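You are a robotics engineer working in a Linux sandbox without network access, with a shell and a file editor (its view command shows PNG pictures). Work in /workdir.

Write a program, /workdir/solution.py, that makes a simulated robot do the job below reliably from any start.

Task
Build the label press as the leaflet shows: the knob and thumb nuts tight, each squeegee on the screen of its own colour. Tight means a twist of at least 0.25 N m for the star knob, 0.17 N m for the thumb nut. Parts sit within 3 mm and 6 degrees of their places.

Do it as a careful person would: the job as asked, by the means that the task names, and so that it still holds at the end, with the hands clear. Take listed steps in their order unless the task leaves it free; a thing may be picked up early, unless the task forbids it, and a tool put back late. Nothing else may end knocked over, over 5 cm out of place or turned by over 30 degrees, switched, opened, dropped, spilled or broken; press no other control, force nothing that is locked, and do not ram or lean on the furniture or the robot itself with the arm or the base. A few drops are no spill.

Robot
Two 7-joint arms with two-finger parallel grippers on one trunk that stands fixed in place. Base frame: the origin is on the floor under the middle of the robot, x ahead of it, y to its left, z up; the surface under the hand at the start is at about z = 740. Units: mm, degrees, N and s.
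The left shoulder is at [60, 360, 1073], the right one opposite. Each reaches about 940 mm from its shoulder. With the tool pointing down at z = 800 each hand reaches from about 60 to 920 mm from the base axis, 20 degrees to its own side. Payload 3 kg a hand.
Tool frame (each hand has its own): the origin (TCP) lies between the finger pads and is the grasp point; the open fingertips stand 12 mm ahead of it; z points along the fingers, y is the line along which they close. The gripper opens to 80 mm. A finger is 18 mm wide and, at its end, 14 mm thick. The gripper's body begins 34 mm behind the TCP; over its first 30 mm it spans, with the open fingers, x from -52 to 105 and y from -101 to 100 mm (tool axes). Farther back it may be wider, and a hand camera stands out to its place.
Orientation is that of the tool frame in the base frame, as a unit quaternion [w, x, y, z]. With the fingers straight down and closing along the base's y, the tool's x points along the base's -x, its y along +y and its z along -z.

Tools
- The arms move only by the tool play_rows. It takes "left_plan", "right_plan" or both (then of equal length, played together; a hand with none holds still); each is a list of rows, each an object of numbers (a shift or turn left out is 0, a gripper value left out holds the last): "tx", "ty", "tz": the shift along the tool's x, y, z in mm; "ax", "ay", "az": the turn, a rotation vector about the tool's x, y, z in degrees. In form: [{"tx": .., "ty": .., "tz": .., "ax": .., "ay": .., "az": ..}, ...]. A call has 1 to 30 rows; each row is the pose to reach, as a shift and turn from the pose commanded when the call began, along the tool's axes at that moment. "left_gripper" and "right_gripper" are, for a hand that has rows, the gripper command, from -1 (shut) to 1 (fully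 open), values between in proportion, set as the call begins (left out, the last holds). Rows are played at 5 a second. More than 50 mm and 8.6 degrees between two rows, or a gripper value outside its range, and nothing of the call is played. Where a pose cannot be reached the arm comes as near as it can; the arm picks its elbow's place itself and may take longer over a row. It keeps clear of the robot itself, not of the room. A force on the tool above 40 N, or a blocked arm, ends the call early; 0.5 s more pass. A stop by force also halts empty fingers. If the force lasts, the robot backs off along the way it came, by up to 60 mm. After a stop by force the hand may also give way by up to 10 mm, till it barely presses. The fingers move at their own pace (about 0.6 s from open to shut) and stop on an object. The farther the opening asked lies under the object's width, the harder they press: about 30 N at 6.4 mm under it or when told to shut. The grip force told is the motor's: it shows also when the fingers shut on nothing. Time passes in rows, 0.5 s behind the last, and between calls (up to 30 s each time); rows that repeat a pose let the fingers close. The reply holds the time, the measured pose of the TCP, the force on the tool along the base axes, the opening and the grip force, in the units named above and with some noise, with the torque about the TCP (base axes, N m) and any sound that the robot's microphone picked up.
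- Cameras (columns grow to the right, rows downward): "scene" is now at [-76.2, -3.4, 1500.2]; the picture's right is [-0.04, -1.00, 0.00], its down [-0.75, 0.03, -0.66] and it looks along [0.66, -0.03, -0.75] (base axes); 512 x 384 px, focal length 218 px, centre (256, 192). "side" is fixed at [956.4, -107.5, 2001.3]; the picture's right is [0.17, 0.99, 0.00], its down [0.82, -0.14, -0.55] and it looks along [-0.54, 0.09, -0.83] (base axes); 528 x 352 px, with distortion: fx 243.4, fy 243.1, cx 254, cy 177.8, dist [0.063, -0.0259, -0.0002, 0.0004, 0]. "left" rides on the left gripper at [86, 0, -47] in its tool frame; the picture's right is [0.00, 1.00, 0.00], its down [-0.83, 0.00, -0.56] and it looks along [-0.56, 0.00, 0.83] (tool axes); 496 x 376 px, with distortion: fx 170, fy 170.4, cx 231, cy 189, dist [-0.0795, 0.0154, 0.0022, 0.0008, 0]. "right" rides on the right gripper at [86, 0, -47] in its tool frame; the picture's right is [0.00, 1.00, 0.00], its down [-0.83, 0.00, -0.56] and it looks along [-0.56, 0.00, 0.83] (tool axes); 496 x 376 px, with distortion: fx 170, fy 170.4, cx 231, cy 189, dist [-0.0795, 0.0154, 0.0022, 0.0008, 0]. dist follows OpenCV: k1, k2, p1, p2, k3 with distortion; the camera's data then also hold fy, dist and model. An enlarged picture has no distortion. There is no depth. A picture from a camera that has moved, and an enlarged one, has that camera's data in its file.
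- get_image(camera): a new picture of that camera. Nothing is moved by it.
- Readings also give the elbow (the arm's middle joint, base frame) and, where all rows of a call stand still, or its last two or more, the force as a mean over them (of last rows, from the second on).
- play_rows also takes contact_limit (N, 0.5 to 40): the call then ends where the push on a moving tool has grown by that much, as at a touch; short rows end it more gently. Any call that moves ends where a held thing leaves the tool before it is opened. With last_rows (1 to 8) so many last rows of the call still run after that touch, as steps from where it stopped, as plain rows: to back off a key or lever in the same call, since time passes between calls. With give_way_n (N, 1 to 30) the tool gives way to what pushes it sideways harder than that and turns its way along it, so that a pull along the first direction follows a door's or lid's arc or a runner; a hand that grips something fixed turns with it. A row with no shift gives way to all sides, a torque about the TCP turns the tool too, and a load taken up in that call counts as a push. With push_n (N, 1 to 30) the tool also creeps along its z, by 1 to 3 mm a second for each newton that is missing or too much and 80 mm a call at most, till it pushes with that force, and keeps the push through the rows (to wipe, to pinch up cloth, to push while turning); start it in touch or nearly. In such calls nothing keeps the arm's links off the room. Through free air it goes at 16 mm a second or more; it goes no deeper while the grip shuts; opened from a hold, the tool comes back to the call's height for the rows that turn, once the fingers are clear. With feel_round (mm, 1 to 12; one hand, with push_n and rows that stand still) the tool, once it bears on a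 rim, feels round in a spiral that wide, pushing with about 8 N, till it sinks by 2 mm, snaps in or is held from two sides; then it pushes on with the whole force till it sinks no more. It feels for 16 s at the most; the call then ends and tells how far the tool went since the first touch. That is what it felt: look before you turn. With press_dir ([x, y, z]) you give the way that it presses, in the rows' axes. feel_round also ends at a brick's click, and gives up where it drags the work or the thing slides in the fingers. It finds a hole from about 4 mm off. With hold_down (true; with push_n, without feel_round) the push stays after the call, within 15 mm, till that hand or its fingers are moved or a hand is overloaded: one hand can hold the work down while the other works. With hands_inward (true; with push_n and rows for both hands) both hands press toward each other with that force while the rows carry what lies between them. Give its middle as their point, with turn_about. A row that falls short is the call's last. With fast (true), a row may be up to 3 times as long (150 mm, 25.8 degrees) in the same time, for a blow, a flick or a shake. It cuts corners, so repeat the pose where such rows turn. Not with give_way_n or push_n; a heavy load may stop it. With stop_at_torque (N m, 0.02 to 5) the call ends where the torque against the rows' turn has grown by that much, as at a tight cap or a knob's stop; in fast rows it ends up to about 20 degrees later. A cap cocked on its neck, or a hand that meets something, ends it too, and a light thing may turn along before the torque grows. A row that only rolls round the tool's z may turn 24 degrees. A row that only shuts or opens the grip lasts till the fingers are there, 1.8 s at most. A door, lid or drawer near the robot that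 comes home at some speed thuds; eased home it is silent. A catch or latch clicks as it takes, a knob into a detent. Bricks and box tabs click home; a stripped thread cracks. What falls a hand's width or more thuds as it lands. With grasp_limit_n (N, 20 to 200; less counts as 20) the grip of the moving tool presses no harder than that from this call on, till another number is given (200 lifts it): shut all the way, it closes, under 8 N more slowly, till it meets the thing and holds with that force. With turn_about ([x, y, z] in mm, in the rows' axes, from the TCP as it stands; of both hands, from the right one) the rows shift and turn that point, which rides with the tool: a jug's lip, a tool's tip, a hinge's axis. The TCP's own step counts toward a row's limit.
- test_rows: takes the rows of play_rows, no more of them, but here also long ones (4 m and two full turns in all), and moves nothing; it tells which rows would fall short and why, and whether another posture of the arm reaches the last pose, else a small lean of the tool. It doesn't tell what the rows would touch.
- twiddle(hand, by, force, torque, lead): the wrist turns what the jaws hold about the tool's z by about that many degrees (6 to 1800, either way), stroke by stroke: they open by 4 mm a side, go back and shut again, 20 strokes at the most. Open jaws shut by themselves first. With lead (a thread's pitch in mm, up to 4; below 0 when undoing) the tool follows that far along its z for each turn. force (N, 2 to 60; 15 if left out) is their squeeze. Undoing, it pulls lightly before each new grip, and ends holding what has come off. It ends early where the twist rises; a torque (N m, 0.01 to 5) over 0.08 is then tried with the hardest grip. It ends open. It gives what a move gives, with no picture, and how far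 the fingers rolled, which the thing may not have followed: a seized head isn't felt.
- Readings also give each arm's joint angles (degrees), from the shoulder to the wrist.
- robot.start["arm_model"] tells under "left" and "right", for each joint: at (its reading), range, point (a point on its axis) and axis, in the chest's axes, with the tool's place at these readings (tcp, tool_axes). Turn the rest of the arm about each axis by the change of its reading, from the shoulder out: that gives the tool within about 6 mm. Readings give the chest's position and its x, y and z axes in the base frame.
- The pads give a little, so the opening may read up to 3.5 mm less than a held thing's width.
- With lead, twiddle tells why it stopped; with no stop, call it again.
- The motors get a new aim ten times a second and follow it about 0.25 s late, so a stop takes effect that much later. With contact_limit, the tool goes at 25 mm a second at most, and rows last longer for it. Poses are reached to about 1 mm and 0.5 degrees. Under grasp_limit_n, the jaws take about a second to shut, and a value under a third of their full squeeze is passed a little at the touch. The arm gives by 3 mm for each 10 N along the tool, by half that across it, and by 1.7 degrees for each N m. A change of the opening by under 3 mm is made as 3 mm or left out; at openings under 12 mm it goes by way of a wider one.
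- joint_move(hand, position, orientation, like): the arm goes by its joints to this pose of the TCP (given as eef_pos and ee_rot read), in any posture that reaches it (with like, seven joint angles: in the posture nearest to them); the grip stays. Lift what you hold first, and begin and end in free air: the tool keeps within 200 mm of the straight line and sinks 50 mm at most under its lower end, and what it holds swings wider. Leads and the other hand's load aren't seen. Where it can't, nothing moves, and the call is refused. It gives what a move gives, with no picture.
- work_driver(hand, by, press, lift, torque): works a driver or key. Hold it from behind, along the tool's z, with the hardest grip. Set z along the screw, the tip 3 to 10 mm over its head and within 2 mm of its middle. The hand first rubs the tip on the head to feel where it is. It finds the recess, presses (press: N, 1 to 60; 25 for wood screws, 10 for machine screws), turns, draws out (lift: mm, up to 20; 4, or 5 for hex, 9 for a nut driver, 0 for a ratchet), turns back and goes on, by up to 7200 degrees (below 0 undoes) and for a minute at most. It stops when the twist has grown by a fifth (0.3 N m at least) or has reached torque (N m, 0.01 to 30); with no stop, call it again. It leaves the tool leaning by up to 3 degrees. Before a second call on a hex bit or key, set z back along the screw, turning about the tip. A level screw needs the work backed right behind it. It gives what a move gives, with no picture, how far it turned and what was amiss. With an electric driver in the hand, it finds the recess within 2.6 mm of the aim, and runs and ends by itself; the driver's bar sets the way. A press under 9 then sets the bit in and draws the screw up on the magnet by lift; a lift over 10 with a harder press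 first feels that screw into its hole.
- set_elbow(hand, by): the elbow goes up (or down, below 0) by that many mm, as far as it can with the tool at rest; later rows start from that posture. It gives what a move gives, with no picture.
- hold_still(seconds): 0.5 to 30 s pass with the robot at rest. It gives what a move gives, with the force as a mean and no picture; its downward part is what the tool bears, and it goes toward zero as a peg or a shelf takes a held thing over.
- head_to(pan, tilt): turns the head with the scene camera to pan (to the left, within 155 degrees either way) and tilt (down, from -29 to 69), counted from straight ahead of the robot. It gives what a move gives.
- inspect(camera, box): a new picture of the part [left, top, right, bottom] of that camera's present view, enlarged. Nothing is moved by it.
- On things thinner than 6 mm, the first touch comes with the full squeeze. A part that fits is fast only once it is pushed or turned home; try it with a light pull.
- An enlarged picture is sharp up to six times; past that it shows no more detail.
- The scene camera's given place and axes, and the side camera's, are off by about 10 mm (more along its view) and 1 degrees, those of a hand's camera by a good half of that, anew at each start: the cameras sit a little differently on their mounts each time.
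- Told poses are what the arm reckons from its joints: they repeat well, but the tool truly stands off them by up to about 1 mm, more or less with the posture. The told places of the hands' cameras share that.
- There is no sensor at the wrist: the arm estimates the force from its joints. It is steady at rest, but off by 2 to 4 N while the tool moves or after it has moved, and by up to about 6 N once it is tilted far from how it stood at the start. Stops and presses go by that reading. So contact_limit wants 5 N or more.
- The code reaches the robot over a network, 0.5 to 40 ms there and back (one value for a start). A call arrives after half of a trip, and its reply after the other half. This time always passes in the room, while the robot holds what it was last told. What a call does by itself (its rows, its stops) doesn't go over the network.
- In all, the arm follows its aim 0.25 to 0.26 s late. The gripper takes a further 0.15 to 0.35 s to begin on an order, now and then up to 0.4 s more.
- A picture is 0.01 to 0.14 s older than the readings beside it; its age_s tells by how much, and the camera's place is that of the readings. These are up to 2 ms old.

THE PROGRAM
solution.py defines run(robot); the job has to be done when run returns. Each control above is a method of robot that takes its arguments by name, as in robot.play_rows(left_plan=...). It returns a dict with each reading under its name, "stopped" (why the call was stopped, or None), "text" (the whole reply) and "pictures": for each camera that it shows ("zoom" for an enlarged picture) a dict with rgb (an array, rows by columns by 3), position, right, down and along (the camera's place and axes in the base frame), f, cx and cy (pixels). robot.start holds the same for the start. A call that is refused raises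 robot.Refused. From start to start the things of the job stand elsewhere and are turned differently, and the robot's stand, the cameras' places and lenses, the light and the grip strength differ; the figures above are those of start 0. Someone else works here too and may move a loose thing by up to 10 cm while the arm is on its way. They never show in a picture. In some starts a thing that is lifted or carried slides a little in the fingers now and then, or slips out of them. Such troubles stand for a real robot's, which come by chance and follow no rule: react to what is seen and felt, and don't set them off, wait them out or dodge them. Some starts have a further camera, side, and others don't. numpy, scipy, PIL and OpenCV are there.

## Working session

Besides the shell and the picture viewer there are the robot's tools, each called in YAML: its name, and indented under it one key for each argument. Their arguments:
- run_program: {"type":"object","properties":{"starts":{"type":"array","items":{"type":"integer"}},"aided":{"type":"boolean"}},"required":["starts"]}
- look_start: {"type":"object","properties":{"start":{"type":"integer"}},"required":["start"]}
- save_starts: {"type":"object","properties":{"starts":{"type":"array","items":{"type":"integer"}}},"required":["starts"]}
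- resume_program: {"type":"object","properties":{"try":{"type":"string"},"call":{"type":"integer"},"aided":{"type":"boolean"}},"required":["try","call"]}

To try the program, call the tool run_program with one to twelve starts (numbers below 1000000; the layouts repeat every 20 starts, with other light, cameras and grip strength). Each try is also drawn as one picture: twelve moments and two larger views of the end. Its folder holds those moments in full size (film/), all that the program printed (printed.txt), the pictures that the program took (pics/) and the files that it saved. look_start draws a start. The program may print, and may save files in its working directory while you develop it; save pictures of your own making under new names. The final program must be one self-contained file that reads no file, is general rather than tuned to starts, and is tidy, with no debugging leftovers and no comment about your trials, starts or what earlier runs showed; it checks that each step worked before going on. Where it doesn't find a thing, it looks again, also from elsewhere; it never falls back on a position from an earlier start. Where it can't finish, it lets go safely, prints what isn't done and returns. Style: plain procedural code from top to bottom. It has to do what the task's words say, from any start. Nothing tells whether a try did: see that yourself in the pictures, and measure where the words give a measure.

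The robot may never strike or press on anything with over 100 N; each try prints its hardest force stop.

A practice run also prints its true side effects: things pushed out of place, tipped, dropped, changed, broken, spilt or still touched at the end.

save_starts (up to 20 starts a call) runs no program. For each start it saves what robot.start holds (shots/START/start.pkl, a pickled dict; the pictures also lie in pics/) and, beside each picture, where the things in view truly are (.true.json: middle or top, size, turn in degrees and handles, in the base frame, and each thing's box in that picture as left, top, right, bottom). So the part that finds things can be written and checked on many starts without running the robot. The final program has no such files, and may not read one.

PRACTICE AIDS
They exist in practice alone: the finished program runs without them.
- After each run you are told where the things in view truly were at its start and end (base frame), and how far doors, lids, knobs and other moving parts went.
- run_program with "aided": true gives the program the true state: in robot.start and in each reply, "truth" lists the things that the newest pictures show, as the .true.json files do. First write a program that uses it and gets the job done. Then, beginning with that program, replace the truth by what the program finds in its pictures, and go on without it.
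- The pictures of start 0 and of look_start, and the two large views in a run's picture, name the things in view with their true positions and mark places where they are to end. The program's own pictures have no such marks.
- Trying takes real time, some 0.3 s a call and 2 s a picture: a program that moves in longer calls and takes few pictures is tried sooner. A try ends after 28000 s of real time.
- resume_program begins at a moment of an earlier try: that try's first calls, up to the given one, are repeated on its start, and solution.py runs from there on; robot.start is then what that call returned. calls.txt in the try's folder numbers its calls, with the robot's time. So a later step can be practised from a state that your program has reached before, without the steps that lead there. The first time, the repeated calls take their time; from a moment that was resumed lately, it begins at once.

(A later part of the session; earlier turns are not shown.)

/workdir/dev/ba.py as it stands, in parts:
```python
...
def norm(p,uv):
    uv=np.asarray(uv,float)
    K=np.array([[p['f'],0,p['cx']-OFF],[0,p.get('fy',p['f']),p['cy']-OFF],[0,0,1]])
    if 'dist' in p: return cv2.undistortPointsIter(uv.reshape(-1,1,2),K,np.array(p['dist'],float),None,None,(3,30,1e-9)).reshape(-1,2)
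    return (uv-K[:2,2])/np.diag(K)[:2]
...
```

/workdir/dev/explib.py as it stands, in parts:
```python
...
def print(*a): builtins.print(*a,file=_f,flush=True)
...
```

View /workdir/dev/m.png

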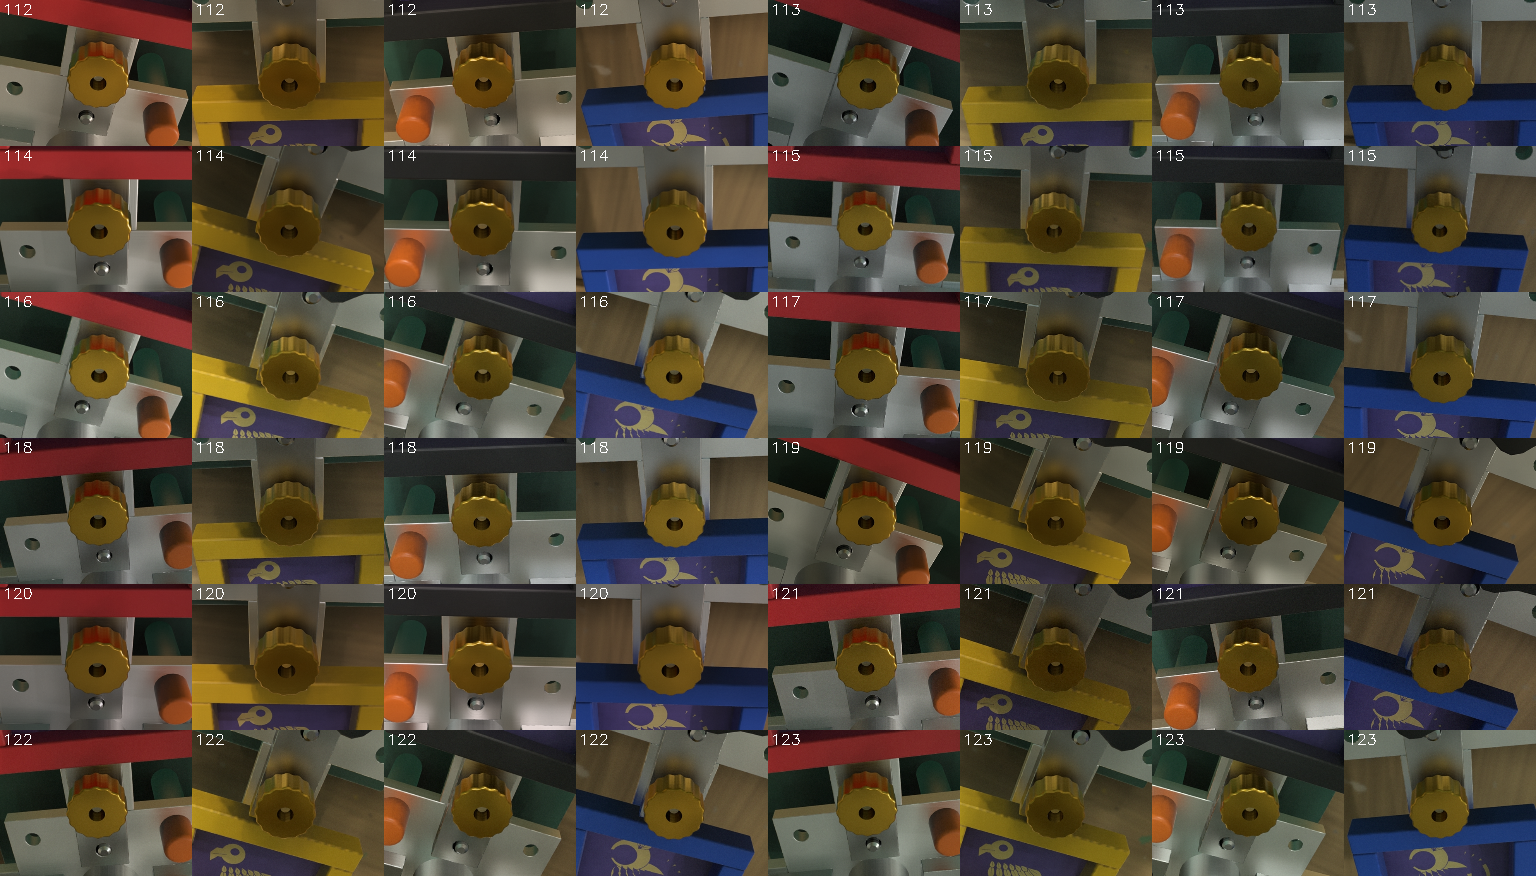

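View /workdir/runs/032_start117/film.png

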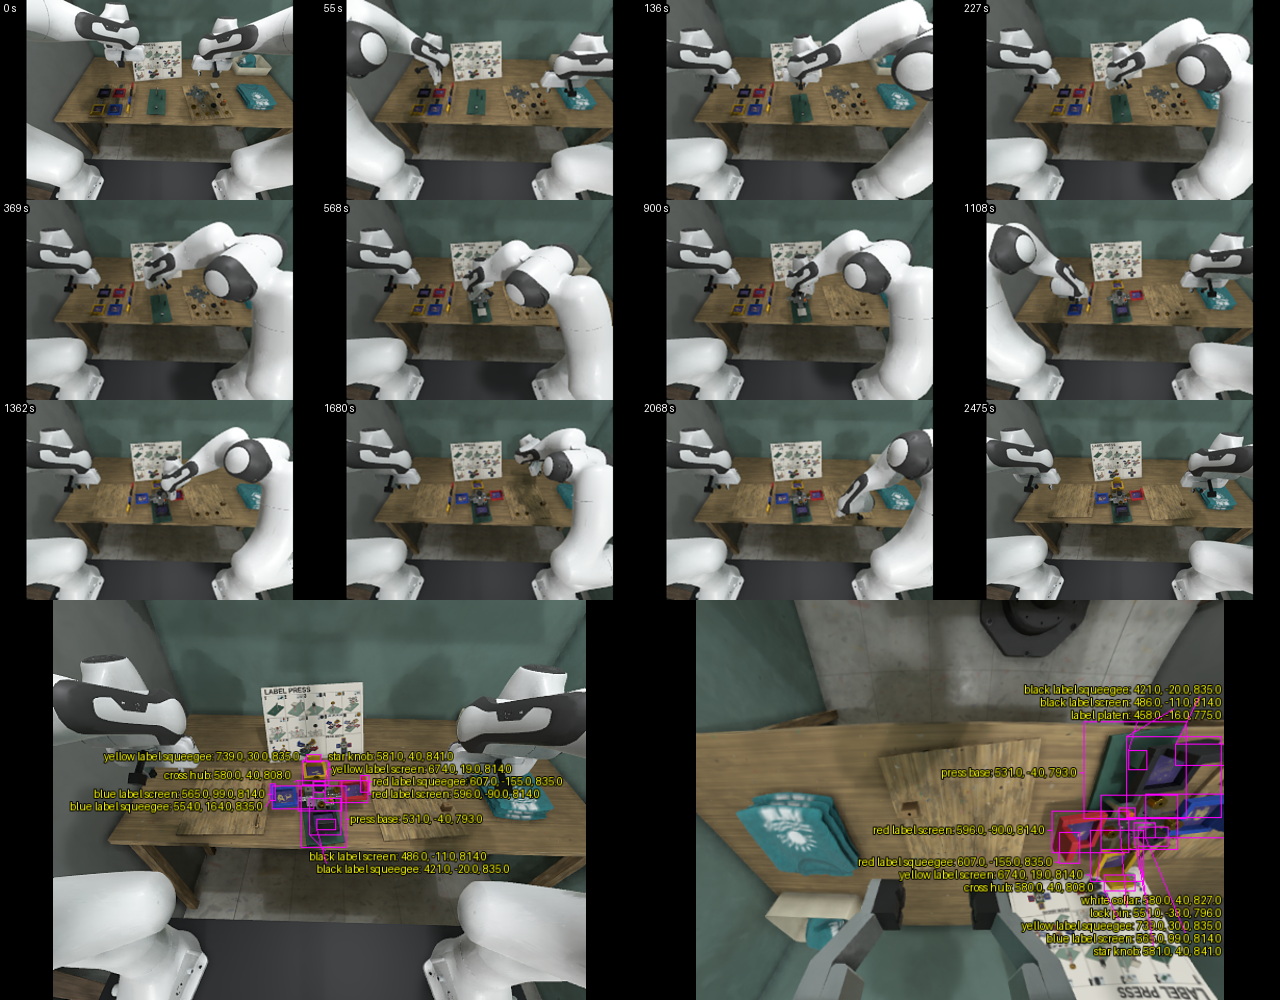

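```bash
cd /workdir && cat > dev/end032.py <<'EOF'
import numpy as np
# base, platen, hub, pin, then (screen, squeegee) for black, red, yellow, blue: x, y, turn
D={
112:[(528,-10,-82),(456,-20,-82),(578,-2,-82),(547,-42,0),(483,-13,-83),(417,-20,-83),(591,-97,8),(599,-163,8),(672,10,97),(738,18,97),(565,93,-172),(555,157,8)],
113:[(528,-6,-76),(457,-24,-75),(576,6,-75),(551,-38,0),(484,-19,-75),(420,-37,-75),(601,-87,15),(617,-150,15),(669,31,105),(733,48,105),(551,98,-164),(533,161,16)],
114:[(527,-9,-73),(457,-30,-73),(575,6,-74),(551,-39,0),(484,-21,-74),(420,-39,-73),(602,-87,16),(620,-150,16),(667,33,106),(730,50,106),(549,97,-164),(529,160,16)],
115:[(527,-3,-74),(457,-23,-74),(575,10,-75),(550,-33,0),(483,-15,-75),(419,-32,-74),(600,-82,16),(619,-145,16),(668,36,106),(731,53,-75),(550,103,-165),(531,166,15)],
116:[(529,-20,-82),(456,-30,-82),(578,-13,-82),(548,-54,0),(484,-26,-82),(419,-34,-82),(592,-108,8),(601,-174,8),(674,0,98),(739,9,98),(566,81,-172),(556,146,8)],
117:[(531,-4,-81),(458,-16,-81),(580,4,-81),(551,-38,0),(486,-11,-81),(421,-20,-81),(596,-90,9),(607,-155,9),(674,19,99),(739,30,-82),(565,99,-171),(554,164,9)],
118:[(528,-29,-84),(455,-36,-84),(578,-23,-85),(546,-62,0),(483,-32,-84),(417,-37,-85),(587,-118,5),(594,-184,-174),(674,-15,95),(740,-9,-85),(570,72,-175),(563,137,5)],
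119:[(527,0,-74),(457,-20,-73),(576,15,-74),(551,-29,0),(484,-12,-74),(421,-30,-74),(602,-78,16),(620,-141,16),(668,40,106),(731,59,106),(550,106,-164),(532,169,17)],
120:[(525,-24,-81),(452,-34,-81),(575,-16,-82),(545,-56,0),(481,-30,-82),(416,-40,-82),(589,-111,8),(598,-176,8),(670,-2,98),(735,8,98),(562,78,-172),(552,143,8)],
121:[(528,-8,-84),(455,-15,-84),(578,-3,-85),(546,-42,0),(483,-12,-85),(417,-16,-85),(587,-99,5),(592,-165,6),(673,5,95),(739,11,-85),(569,92,-175),(563,157,5)],
122:[(529,-5,-83),(456,-13,-83),(579,1,-84),(547,-38,0),(484,-9,-84),(419,-15,-84),(589,-93,6),(595,-159,6),(674,11,96),(740,18,96),(569,96,-174),(562,161,6)],
123:[(531,-4,-80),(458,-18,-80),(580,5,-80),(551,-37,0),(486,-13,-80),(421,-24,-80),(597,-90,11),(609,-155,11),(674,22,101),(739,35,100),(562,98,-169),(548,163,10)]}
def d(a): return np.array([np.cos(np.radians(a)),np.sin(np.radians(a))])
def w(a,p): return abs((a+p/2)%p-p/2)
for s,R in D.items():
    R=np.array(R,float); b,pl,h=R[:3]
    out=[np.linalg.norm(pl[:2]-b[:2]-74*d(b[2]-90)),np.linalg.norm(h[:2]-b[:2]+50*d(b[2]-90))]
    sc=[];sq=[];ang=[w(pl[2]-b[2],360),w(h[2]-b[2],360)]
    for k in range(4):
        S,Q=R[4+2*k],R[5+2*k]; a=h[2]+90*k
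        sc.append(np.linalg.norm(S[:2]-h[:2]-95.7*d(a-90))); sq.append(np.linalg.norm(Q[:2]-S[:2]-66*d(S[2]-90)))
        ang+=[w(S[2]-a,360),w(Q[2]-S[2],180)]
    print(s,'platen %.1f hub %.1f'%tuple(out),'screens %.1f squeegees %.1f angle %.0f'%(max(sc),max(sq),max(ang)))
EOF
python3 dev/end032.py
```

```text
112 platen 1.3 hub 1.1 screens 2.3 squeegees 1.6 angle 1
113 platen 0.8 hub 0.5 screens 0.6 squeegees 1.3 angle 1
114 platen 1.0 hub 0.4 screens 1.2 squeegees 1.9 angle 1
115 platen 1.2 hub 0.8 screens 1.4 squeegees 2.1 angle 1
116 platen 0.4 hub 0.5 screens 1.5 squeegees 1.2 angle 0
117 platen 0.4 hub 0.4 screens 1.2 squeegees 1.3 angle 1
118 platen 0.9 hub 0.8 screens 0.7 squeegees 1.9 angle 1
119 platen 1.2 hub 1.5 screens 1.4 squeegees 0.9 angle 1
120 platen 1.6 hub 0.6 screens 1.0 squeegees 0.9 angle 1
121 platen 0.9 hub 0.4 screens 0.9 squeegees 1.8 angle 1
122 platen 1.1 hub 0.4 screens 1.2 squeegees 1.1 angle 1
123 platen 1.2 hub 0.4 screens 1.9 squeegees 1.4 angle 1
```

```bash
cd /workdir && sed -n 1,480p solution.py
```

```text
"""Builds the label press in the leaflet's order.

Each hand calibrates its camera, finds the parts by colour and shape, and measures both the held part
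and its seat just before fitting it. Lengths are in mm, angles in degrees, poses are 4 x 4 matrices.
"""
import functools
import itertools

import cv2
import numpy as np
from numpy.linalg import inv, norm
from scipy.optimize import least_squares
from scipy.spatial.transform import Rotation

UP = np.array([0.0, 0.0, 1.0])
SIDE = {"left": 1, "right": -1}
TABLE_Z, BOARD_Z = 740.0, 749.0
TRAVEL_Z = 910.0
UNSEEN = -1.0

state = {}


class Trouble(Exception):
    """A step that could not be done."""


# ---------------------------------------------------------------- frames and shapes

def turn_z(degrees):
    return Rotation.from_euler("z", degrees, degrees=True).as_matrix()


def turn_by(vector):
    return Rotation.from_rotvec(vector, degrees=True).as_matrix()


def frame(position=(0, 0, 0), rotation=np.eye(3)):
    matrix = np.eye(4)
    matrix[:3, :3], matrix[:3, 3] = rotation, position
    return matrix


def flat(x, y, z, yaw=0.0):
    return frame((x, y, z), turn_z(yaw))


def apply(pose, points):
    return np.asarray(points, float) @ pose[:3, :3].T + pose[:3, 3]


def yaw_of(pose):
    return np.degrees(np.arctan2(pose[1, 0] - pose[0, 1], pose[0, 0] + pose[1, 1]))


def tilt_of(pose):
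    return np.degrees(np.arccos(np.clip(pose[2, 2], -1, 1)))


def wrap(angle, period=360.0):
    return (angle + period / 2) % period - period / 2


def unit(vectors):
    return vectors / np.maximum(norm(vectors, axis=-1, keepdims=True), 1e-9)


def box(x0, x1, y0, y1, z0, z1, fillet=0.0):
    return "box", np.array([x0, y0, z0], float), np.array([x1, y1, z1], float), fillet


def rod(x, y, radius, z0, z1):
    return "rod", np.array([x, y]), radius, z0, z1


def hole(x, y, radius, z):
    return "hole", np.array([x, y]), radius, z


def lobed(radius, depth, lobes, z0, z1):
    return "lobed", radius, depth, lobes, z0, z1


def distance_to(solids, points):
    """How far each point lies from the nearest solid; below 0 inside one."""
    nearest = np.full(len(points), np.inf)
    for solid in solids:
        if solid[0] == "hole":
            continue
        if solid[0] == "box":
            over = np.maximum(solid[1] - points, points - solid[2])
        else:
            centre, radius = solid[1:3] if solid[0] == "rod" else (0, solid[1] - solid[2] / 3)
            over = np.c_[norm(points[:, :2] - centre, axis=1) - radius,
                         np.maximum(solid[-2] - points[:, 2], points[:, 2] - solid[-1])]
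        nearest = np.minimum(nearest, norm(np.maximum(over, 0), axis=1) + np.minimum(over.max(1), 0))
    return nearest


# ---------------------------------------------------------------- the parts
# Each part's frame has its origin in the middle of its underside, z up.

QUARTERS = ((1, 0), (0, 1), (-1, 0), (0, -1))
POST, PEG = (0.0, 50.0), (0.0, -74.0)
COLOURS = ("red", "yellow", "black", "blue")
ARM_YAW = {"black": 0.0, "red": 90.0, "yellow": 180.0, "blue": 270.0}

SOLIDS = {
    "base": [box(-65, 65, -125, 125, 0, 12, 1.5), rod(*POST, 7.9, 12, 88.4), rod(*POST, 4, 90, 104.6),
             rod(36, 14, 7.9, 12, 51), hole(36, 14, 3.8, 51), box(-8, 8, -82, -66, 12, 32.6)],
    "platen": [box(-12.7, 12.7, -12.7, 12.7, 0, 34), box(-28, 28, -28, 28, 34, 44, 3.0)],
    "spacer": [rod(0, 0, 14, 0, 30), hole(0, 0, 8.55, 30)],
    "ring": [rod(0, 0, 19, 0, 10), hole(0, 0, 8.55, 10)],
    "collar": [rod(0, 0, 16, 0, 8), hole(0, 0, 8.55, 8)],
    "hub": [box(-48, 48, -48, 48, 0, 7.8), rod(0, 0, 17, 7.8, 30), hole(0, 0, 8.55, 30),
            box(48, 92, -16, 16, 0, 7.8), box(-92, -48, -16, 16, 0, 7.8),
            box(-16, 16, 48, 92, 0, 7.8), box(-16, 16, -92, -48, 0, 7.8)]
           + [solid for x, y in QUARTERS
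              for solid in (rod(34 * x, 34 * y, 3, 7.8, 19.7), rod(64 * x, 64 * y, 3, 7.8, 27.5),
                            hole(36 * (x + y), 36 * (x - y), 3.75, 7.9))],
    "pin": [rod(0, 0, 3, 0, 28), rod(0, 0, 7.95, 28.3, 45)],
    "knob": [rod(0, 0, 12.6, 0, 5.8), lobed(19.7, 2.9, 6, 5.8, 19.4), hole(0, 0, 4.3, 19.9)],
    "nut": [rod(0, 0, 8.3, 0, 3.35), rod(0, 0, 11.8, 3.35, 15.9), hole(0, 0, 3.3, 16)],
    "screen": [box(-45, 45, 4, 16, 0, 14), box(-45, 45, -72, -60, 0, 14), box(-45, -33, -60, 4, 0, 14),
               box(33, 45, -60, 4, 0, 14), box(-33, 33, -60, 4, 0, 0.6), box(-11.8, 11.8, 16, 72, 0, 10),
               hole(0, 32, 3.8, 10), hole(0, 62, 3.8, 10),
               box(-29, 29, -72, -69, 14, 27), box(-29, 29, -63, -60, 14, 27),
               box(-29, -26, -69, -63, 14, 27), box(26, 29, -69, -63, 14, 27)],
    "squeegee": [box(-25, 25, -2, 2, 0, 12), box(-27, 27, -7, 7, 12, 38, 2.2)],
    "pin-holder": [rod(0, 0, 20, 0, 28)],
    "squeegee-holder": [box(-29, 29, -6, 6, 0, 12)],
    "leaflet": [box(0.36 * z, 150, -215, 215, z, z + 20) for z in range(0, 280, 20)],
}
HEIGHT = {"base": 106, "platen": 44, "spacer": 30, "ring": 10, "collar": 8, "hub": 30, "pin": 46, "knob": 20,
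          "nut": 16, "screen": 27, "squeegee": 38, "pin-holder": 28, "squeegee-holder": 12, "leaflet": 280}
RADIUS = {"base": 142, "platen": 40, "spacer": 14, "ring": 19, "collar": 16, "hub": 94, "pin": 8, "knob": 20,
          "nut": 12, "screen": 85, "squeegee": 28, "pin-holder": 20, "squeegee-holder": 30, "leaflet": 265}
# The turn after which a part looks the same again; round parts have none.
PERIOD = {"base": 360, "platen": 90, "hub": 90, "knob": 60, "screen": 360, "squeegee": 180}
# The turns from which to start a fit, where a part's outline hardly tells its turn.
TRIAL_YAWS = {"knob": (0, 20, 40), "hub": (0, -4, 4)}
# The tilts at which a part may come to lie after a fall.
TILTS = {"platen": (66, 180), "spacer": (90,), "pin": (90,), "knob": (90, 180), "nut": (90, 180), "squeegee": (90, 106)}
# These stand in holders, so far over the board, and can't stand by themselves.
HOLDER = {"pin": 2, "squeegee": 1}

# For each part, in the leaflet's order: the hand that fits it, the part that carries it and its pose on that part.
PLAN = {"platen": ("right", "base", flat(*PEG, 12.7)), "spacer": ("right", "base", flat(*POST, 12.7)),
        "ring": ("right", "base", flat(*POST, 42.7)), "hub": ("right", "base", flat(*POST, 52.7)),
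        "pin": ("right", "hub", flat(36, -36, -20)), "collar": ("right", "hub", flat(0, 0, 30)),
        "knob": ("right", "base", flat(*POST, 90.5))}
PLAN.update({f"{c} screen": ("left", "hub", flat(0, 0, 0, ARM_YAW[c]) @ flat(0, -96, 8)) for c in COLOURS})
PLAN.update({f"{c} nut": ("right", "hub", flat(0, 0, 0, ARM_YAW[c]) @ flat(0, -64, 18)) for c in COLOURS})
PLAN.update({f"{c} squeegee": ("left", f"{c} screen", flat(0, -66, 15)) for c in COLOURS})

# How the pads can hold each part: the grip point, the part's width there and the turns of the hand.
ANY_TURN = range(0, 360, 30)
GRIPS = {"platen": [((0, 0, 40), 56, (0, 90, 180, 270))],
         "spacer": [((0, 0, 30), 28, ANY_TURN)], "ring": [((0, 0, 13.5), 38, ANY_TURN)],
         "hub": [((0, 0, 27), 34, (45, 135, 225, 315))], "pin": [((0, 0, 43), 16, ANY_TURN)],
         "collar": [((0, 0, 13.5), 32, ANY_TURN)],
         "knob": [((0, 0, 15), 37, range(0, 360, 60)), ((0, 0, 15), 39, range(30, 360, 60))],
         "nut": [((0, 0, 15), 23.6, ANY_TURN), ((0, 0, 19), 23.6, ANY_TURN)],
         "screen": [((0, 30, 14), 23.6, (270,)), ((39, -16, 16), 12, (90, 270)), ((-39, -16, 16), 12, (90, 270))],
         "squeegee": [((0, 0, 33), 14, (0, 180)), ((0, 0, 35), 54, (90, 270))]}
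BASE_HANDLES = [(*PEG, 28), (*POST, 78)]
# How far above its seat a part meets its pin or hole.
ENTRY = {"platen": 22, "spacer": 94, "ring": 64, "hub": 54, "pin": 28, "collar": 24, "knob": 16, "screen": 20,
         "nut": 10, "squeegee": 12}
# How far above its seat the hand lets a part slide down the post, because the post's top is at the palm.
SLIDE = {"spacer": 33, "ring": 20}
# How far above its seat a part may stop once it is on its pins or at the start of its thread.
ENGAGED = {"platen": 11, "spacer": 37, "ring": 24, "hub": 11, "pin": 11, "collar": 2, "knob": 10.5, "screen": 7,
           "nut": 7.7, "squeegee": 3}
# The share of a part's edges that a picture must show for it to count as on its seat, where that isn't 0.55.
PROOF = {"pin": 0.63, "screen": 0.45, "squeegee": 0.72}
THREAD_PITCH = {"knob": 1.25, "nut": 1.0}


def kind_of(name):
    return name.split()[-1]


def is_fallen(pose):
    return tilt_of(pose) > 25


def painted_solids(kind):
    """The part without the pin's shaft or a squeegee's blade, which are also out of sight while it stands."""
    return SOLIDS[kind][kind in HOLDER:]


def shown_solids(name, pose):
    return SOLIDS[kind_of(name)] if is_fallen(pose) else painted_solids(kind_of(name))


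def middle_of(name, pose):
    kind = kind_of(name)
    return apply(pose, (0, 0, {"platen": 36, "pin": 36, "squeegee": 25}.get(kind, HEIGHT[kind] / 2)))


def hand_solids(opening):
    fingers = [box(-9.5, 9.5, *sorted((side * (opening / 2 + low), side * (opening / 2 + high))), far, near)
               for side in (-1, 1) for low, high, near, far in ((0, 14, 12, -6), (5, 19, -6, -14), (7, 26, -14, -34))]
    return fingers + [box(-20, 20, -101, 101, -130, -34), box(-53, -20, -22, 22, -90, -45), rod(0, 0, 48, -230, -100)]


# ---------------------------------------------------------------- matching shapes to pictures

def spaced(length, step):
    count = max(2, int(length / step))
    return (np.arange(count) + 0.5) / count


def box_edges(solid, eye, step):
    _, low, high, fillet = solid
    ends = np.array([low + fillet, high - fillet])
    for along, a, b in ((0, 1, 2), (1, 2, 0), (2, 0, 1)):
        share = spaced(ends[1, along] - ends[0, along], step)
        for i, j in ((0, 0), (0, 1), (1, 0), (1, 1)):
            faces = int((eye[a] > ends[i, a]) == i) + int((eye[b] > ends[j, b]) == j)
            if faces == 0 or (fillet and faces == 2):
                continue
            points = np.zeros((len(share), 3))
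            points[:, along] = ends[0, along] + share * (ends[1, along] - ends[0, along])
            points[:, a], points[:, b] = ends[i, a], ends[j, b]
            tangents = np.tile(np.eye(3)[along], (len(share), 1))
            if fillet:
                out = unit(np.cross(tangents, points - eye))
                points += fillet * out * np.sign(out[:, [a]] * (2 * i - 1) + out[:, [b]] * (2 * j - 1))
            yield points, tangents


def round_edges(solid, eye, step):
    if solid[0] == "lobed":
        _, radius, depth, lobes, *levels = solid
        centre = np.zeros(2)
    else:
        _, centre, radius, *levels = solid
        depth, lobes = 0.0, 0
    angle = 2 * np.pi * spaced(max(2 * np.pi * radius, 14 * step), step)
    out = np.c_[np.cos(angle), np.sin(angle)]
    side = np.c_[-out[:, 1], out[:, 0]]
    reach = radius - depth / 2 * (1 - np.cos(lobes * angle))
    rim = centre + reach[:, None] * out
    along = unit(reach[:, None] * side - (depth / 2 * lobes * np.sin(lobes * angle))[:, None] * out)
    facing = ((eye[:2] - rim) * np.c_[along[:, 1], -along[:, 0]]).sum(1) > 0
    for z in levels:
        cap = (eye[2] > z) == (z == levels[-1])
        seen = np.full(len(rim), cap) | (facing & (solid[0] != "hole"))
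        yield np.c_[rim, np.full(len(rim), z)][seen], np.c_[along, np.zeros(len(rim))][seen]
    away = eye[:2] - centre
    if solid[0] == "rod" and norm(away) > radius:
        heights = levels[0] + spaced(levels[1] - levels[0], step) * (levels[1] - levels[0])
        for sign in (-1, 1):
            at = np.arctan2(away[1], away[0]) + sign * np.arccos(radius / norm(away))
            foot = centre + radius * np.array([np.cos(at), np.sin(at)])
            yield np.c_[np.tile(foot, (len(heights), 1)), heights], np.tile(UP, (len(heights), 1))


def blocked(solids, points, eye, margin):
    """Which points the solids, grown by margin, hide from the eye."""
    ray = eye - points
    ray[np.abs(ray) < 1e-6] = 1e-6
    hidden = np.zeros(len(points), bool)
    for solid in solids:
        if solid[0] == "box":
            grow = margin - 0.45 * solid[3]
            a, b = (solid[1] - grow - points) / ray, (solid[2] + grow - points) / ray
            first, last = np.minimum(a, b).max(1), np.maximum(a, b).min(1)
        elif solid[0] == "hole":
            continue
        else:
            centre, radius = (solid[1], solid[2]) if solid[0] == "rod" else (0, solid[1] - solid[2] * (margin < 0))
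            a, b = (solid[-2] - margin - points[:, 2]) / ray[:, 2], (solid[-1] + margin - points[:, 2]) / ray[:, 2]
            offset, speed = points[:, :2] - centre, (ray[:, :2] ** 2).sum(1)
            middle = -(offset * ray[:, :2]).sum(1) / speed
            square = middle ** 2 - ((offset ** 2).sum(1) - (radius + margin) ** 2) / speed
            half = np.where(square > 0, np.sqrt(np.abs(square)), -1.0)
            first, last = np.maximum(np.minimum(a, b), middle - half), np.minimum(np.maximum(a, b), middle + half)
        hidden |= (last > np.maximum(first, 0)) & (first < 1)
    return hidden


def edges_of(solids, eye, step):
    pieces = [piece for solid in solids
              for piece in (box_edges if solid[0] == "box" else round_edges)(solid, eye, step)]
    return np.vstack([p for p, _ in pieces]), np.vstack([t for _, t in pieces])


def lowest_level(name, pose):
    return apply(pose, edges_of(SOLIDS[kind_of(name)], apply(inv(pose), (1e5, 7e4, 0)), 2.0)[0])[:, 2].min()


def pixels_of(view, points):
    local = (np.asarray(points, float) - view["pose"][:3, 3]) @ view["pose"][:3, :3]
    x, y = (local[..., i] / np.maximum(local[..., 2], 1.0) for i in (0, 1))
    if view["lens"] is not None:
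        k1, k2, p1, p2 = view["lens"][:4]
        r = x * x + y * y
        k = 1 + k1 * r + k2 * r * r
        x, y = x * k + 2 * p1 * x * y + p2 * (r + 2 * x * x), y * k + p1 * (r + 2 * y * y) + 2 * p2 * x * y
    return np.stack([x, y], -1) * view["focal"] + view["centre"]


def inside(view, pixels, border=4):
    height, width = view["image"].shape[:2]
    return ((pixels > border) & (pixels < (width - 1 - border, height - 1 - border))).all(-1)


def sample(image, pixels):
    grid = pixels.reshape(len(pixels), -1, 2).astype(np.float32)
    values = cv2.remap(image, grid, None, cv2.INTER_LINEAR, borderMode=cv2.BORDER_REPLICATE)
    return values.reshape(pixels.shape[:-1] + image.shape[2:])


def normals_of(view, points, tangents):
    along = unit(pixels_of(view, points + 0.2 * tangents) - pixels_of(view, points))
    return np.stack([-along[..., 1], along[..., 0]], -1)


def visible_edges(view, solids, pose, step, others=()):
    """Edge points and directions of a posed shape that this view shows, in the shape's own frame."""
    eye = view["pose"][:3, 3]
    points, tangents = edges_of(solids, apply(inv(pose), eye), step)
    world = apply(pose, points)
    keep = ~blocked(solids, points, apply(inv(pose), eye), -0.15) & inside(view, pixels_of(view, world))
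    for shape, place, margin in list(others) + view["screened"]:
        keep &= ~blocked(shape, apply(inv(place), world), apply(inv(place), eye), margin)
    return points[keep], tangents[keep]


def edge_offsets(view, pixels, normals, reach):
    """How far along its normal the likeliest edge lies from each pixel, and how clear that edge is."""
    steps = np.arange(-np.ceil(reach) - 1.5, np.ceil(reach) + 1.6, 0.5)
    sideways = np.c_[normals[:, 1], -normals[:, 0]]
    line = pixels[:, None] + steps[:, None] * normals[:, None]
    profile = sum(sample(view["image"], line + shift * sideways[:, None]) for shift in (-2, -1, 0, 1, 2)) / 5
    slope = norm(profile[:, 2:] - profile[:, :-2], axis=2)
    before, middle, after, steps = slope[:, :-2], slope[:, 1:-1], slope[:, 2:], steps[2:-2]
    merit = np.where((middle > before) & (middle >= after), middle, 0) ** 0.7 * np.exp(-(steps / reach) ** 2)
    best = np.arange(len(pixels)), merit.argmax(1)
    bend = np.maximum(2 * middle[best] - before[best] - after[best], 1e-6)
    offsets = steps[best[1]] + np.clip(0.25 * (after[best] - before[best]) / bend, -0.25, 0.25)
    return offsets, np.clip(middle[best] / view["grain"] - 1.0, 0, 3) / 3 * (merit[best] > 0)


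def make_view(picture, pose):
    image = cv2.GaussianBlur(picture["rgb"].astype(np.float32), (0, 0), 0.9)
    slope = norm(image[1:, 1:] - image[1:, :-1], axis=2), norm(image[1:, 1:] - image[:-1, 1:], axis=2)
    return {"image": image, "pose": pose, "lens": picture.get("dist"), "screened": [],
            "focal": np.array([picture["f"], picture.get("fy", picture["f"])]),
            "centre": np.array([picture["cx"], picture["cy"]]) - 0.5,
            "grain": max(0.6, float(np.median(np.minimum(*slope))) * 1.3)}


def scale_of(view, position):
    """Pixels per mm there."""
    return view["focal"][0] / max(20.0, apply(inv(view["pose"]), position)[2])


def refine(views, solids, pose, spread, others=(), axes=None, reach=2.0):
    """Fits the shape's edges to the pictures; gives the pose and the share of edges met, or UNSEEN if it is hidden.

    spread is how far the pose may be off: three shifts and three turns, along and about the axes given.
    """
    axes = pose if axes is None else axes
    local, change, spread = inv(axes) @ pose, np.zeros(6), np.asarray(spread, float)

    def posed(values):
        return axes @ frame(values[:3], turn_by(values[3:])) @ local

    for span in reach * np.array([1, 0.8, 0.55, 0.4, 0.25, 0.2]):
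        pose, slopes, offsets, weights, limits = posed(change), [], [], [], []
        for view in views:
            scale = scale_of(view, pose[:3, 3])
            points, tangents = visible_edges(view, solids, pose, max(0.7, 4 / scale), others)
            if len(points) < 5:
                continue
            pixels = pixels_of(view, apply(pose, points))
            normals = normals_of(view, apply(pose, points), tangents @ pose[:3, :3].T)
            offset, clear = edge_offsets(view, pixels, normals, max(2.5, span * scale))
            moved = [pixels_of(view, apply(posed(change + 0.01 * d), points)) - pixels for d in np.eye(6)]
            slopes.append(100 * (np.array(moved) * normals).sum(2).T)
            offsets.append(offset)
            weights.append(clear)
            limits.append(np.full(len(offset), max(0.7, 0.2 * scale, 0.35 * span * scale)))
        if sum(map(len, offsets)) < 12:
            return pose, UNSEEN
        slopes, offsets, weights, limits = map(np.concatenate, (slopes, offsets, weights, limits))
        update = np.zeros(6)
        for _ in range(6):
            weighted = slopes.T * weights / (1 + ((offsets - slopes @ update) / limits) ** 2) / (2.5 * limits) ** 2
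            update = np.linalg.solve(weighted @ slopes + np.diag(spread ** -2),
                                     weighted @ offsets - change / spread ** 2)
        change += update
    met = np.abs(offsets - slopes @ update) < 1.5 * limits
    return posed(change), float(np.mean(met * np.minimum(2 * weights, 1)))


# ---------------------------------------------------------------- moving the arms

def act(name, **arguments):
    try:
        reply = getattr(state["robot"], name)(**arguments)
    except state["robot"].Refused as refusal:
        raise Trouble(f"{name} was refused: {refusal}") from refusal
    if "left_eef_pos" in reply:
        state["readings"], state["settled"] = reply, name == "hold_still"
    return reply


def reading(hand, name):
    return state["readings"][f"{hand}_{name}"]


def tool_of(hand):
    w, x, y, z = reading(hand, "ee_rot")
    return frame(reading(hand, "eef_pos"), Rotation.from_quat([x, y, z, w]).as_matrix())


def settle():
    if not state["settled"]:
        act("hold_still", seconds=0.5)


def pointing_down(position, yaw=0.0, lean=0.0):
    """A tool pose. At yaw 0 the camera is on the robot's side; lean tips the fingers away from the camera."""
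    return frame(position, turn_z(yaw) @ turn_by([0, -lean, 0]) @ np.diag([-1.0, 1.0, -1.0]))


def shifted(pose, shift):
    return frame(shift) @ pose


def shoulder_of(hand):
    return np.array([60.0, 360.0 * SIDE[hand], 1073.0])


def bearing_of(hand, position):
    away = position - shoulder_of(hand)
    return np.degrees(np.arctan2(away[1], away[0]))


def heading_of(tool):
    return yaw_of(tool @ pointing_down((0, 0, 0)))


def twist_of(hand, pose):
    """How far the hand is turned from the middle of its range."""
    return wrap(heading_of(pose) - bearing_of(hand, pose[:3, 3]) + 28 * SIDE[hand])


def stretch_of(hand, pose):
    """The distance from shoulder to wrist that this pose needs."""
    away = apply(inv(pose), shoulder_of(hand)) + [0, 0, 207]
    return np.hypot(norm(away[:2]) - 88, away[2])


def within_reach(hand, pose):
    return 300 < stretch_of(hand, pose) < 706 and abs(twist_of(hand, pose)) < 168


def play(hand, poses, **options):
    origin = inv(tool_of(hand))
    rows = []
    for pose in poses:
        step = origin @ pose
        numbers = np.r_[step[:3, 3], Rotation.from_matrix(step[:3, :3]).as_rotvec(degrees=True)]
        rows.append(dict(zip(("tx", "ty", "tz", "ax", "ay", "az"), map(float, numbers))))
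    return act("play_rows", **{hand + "_plan": rows}, **options)


def move(hand, goal, step):
    """Goes straight to the pose, turning the way the wrist allows."""
    for _ in range(8):
        start = tool_of(hand)
        yaw = (twist_of(hand, goal) + bearing_of(hand, goal[:3, 3])
               - twist_of(hand, start) - bearing_of(hand, start[:3, 3]))
        tilt = Rotation.from_matrix(start[:3, :3].T @ turn_z(-yaw) @ goal[:3, :3]).as_rotvec(degrees=True)
```

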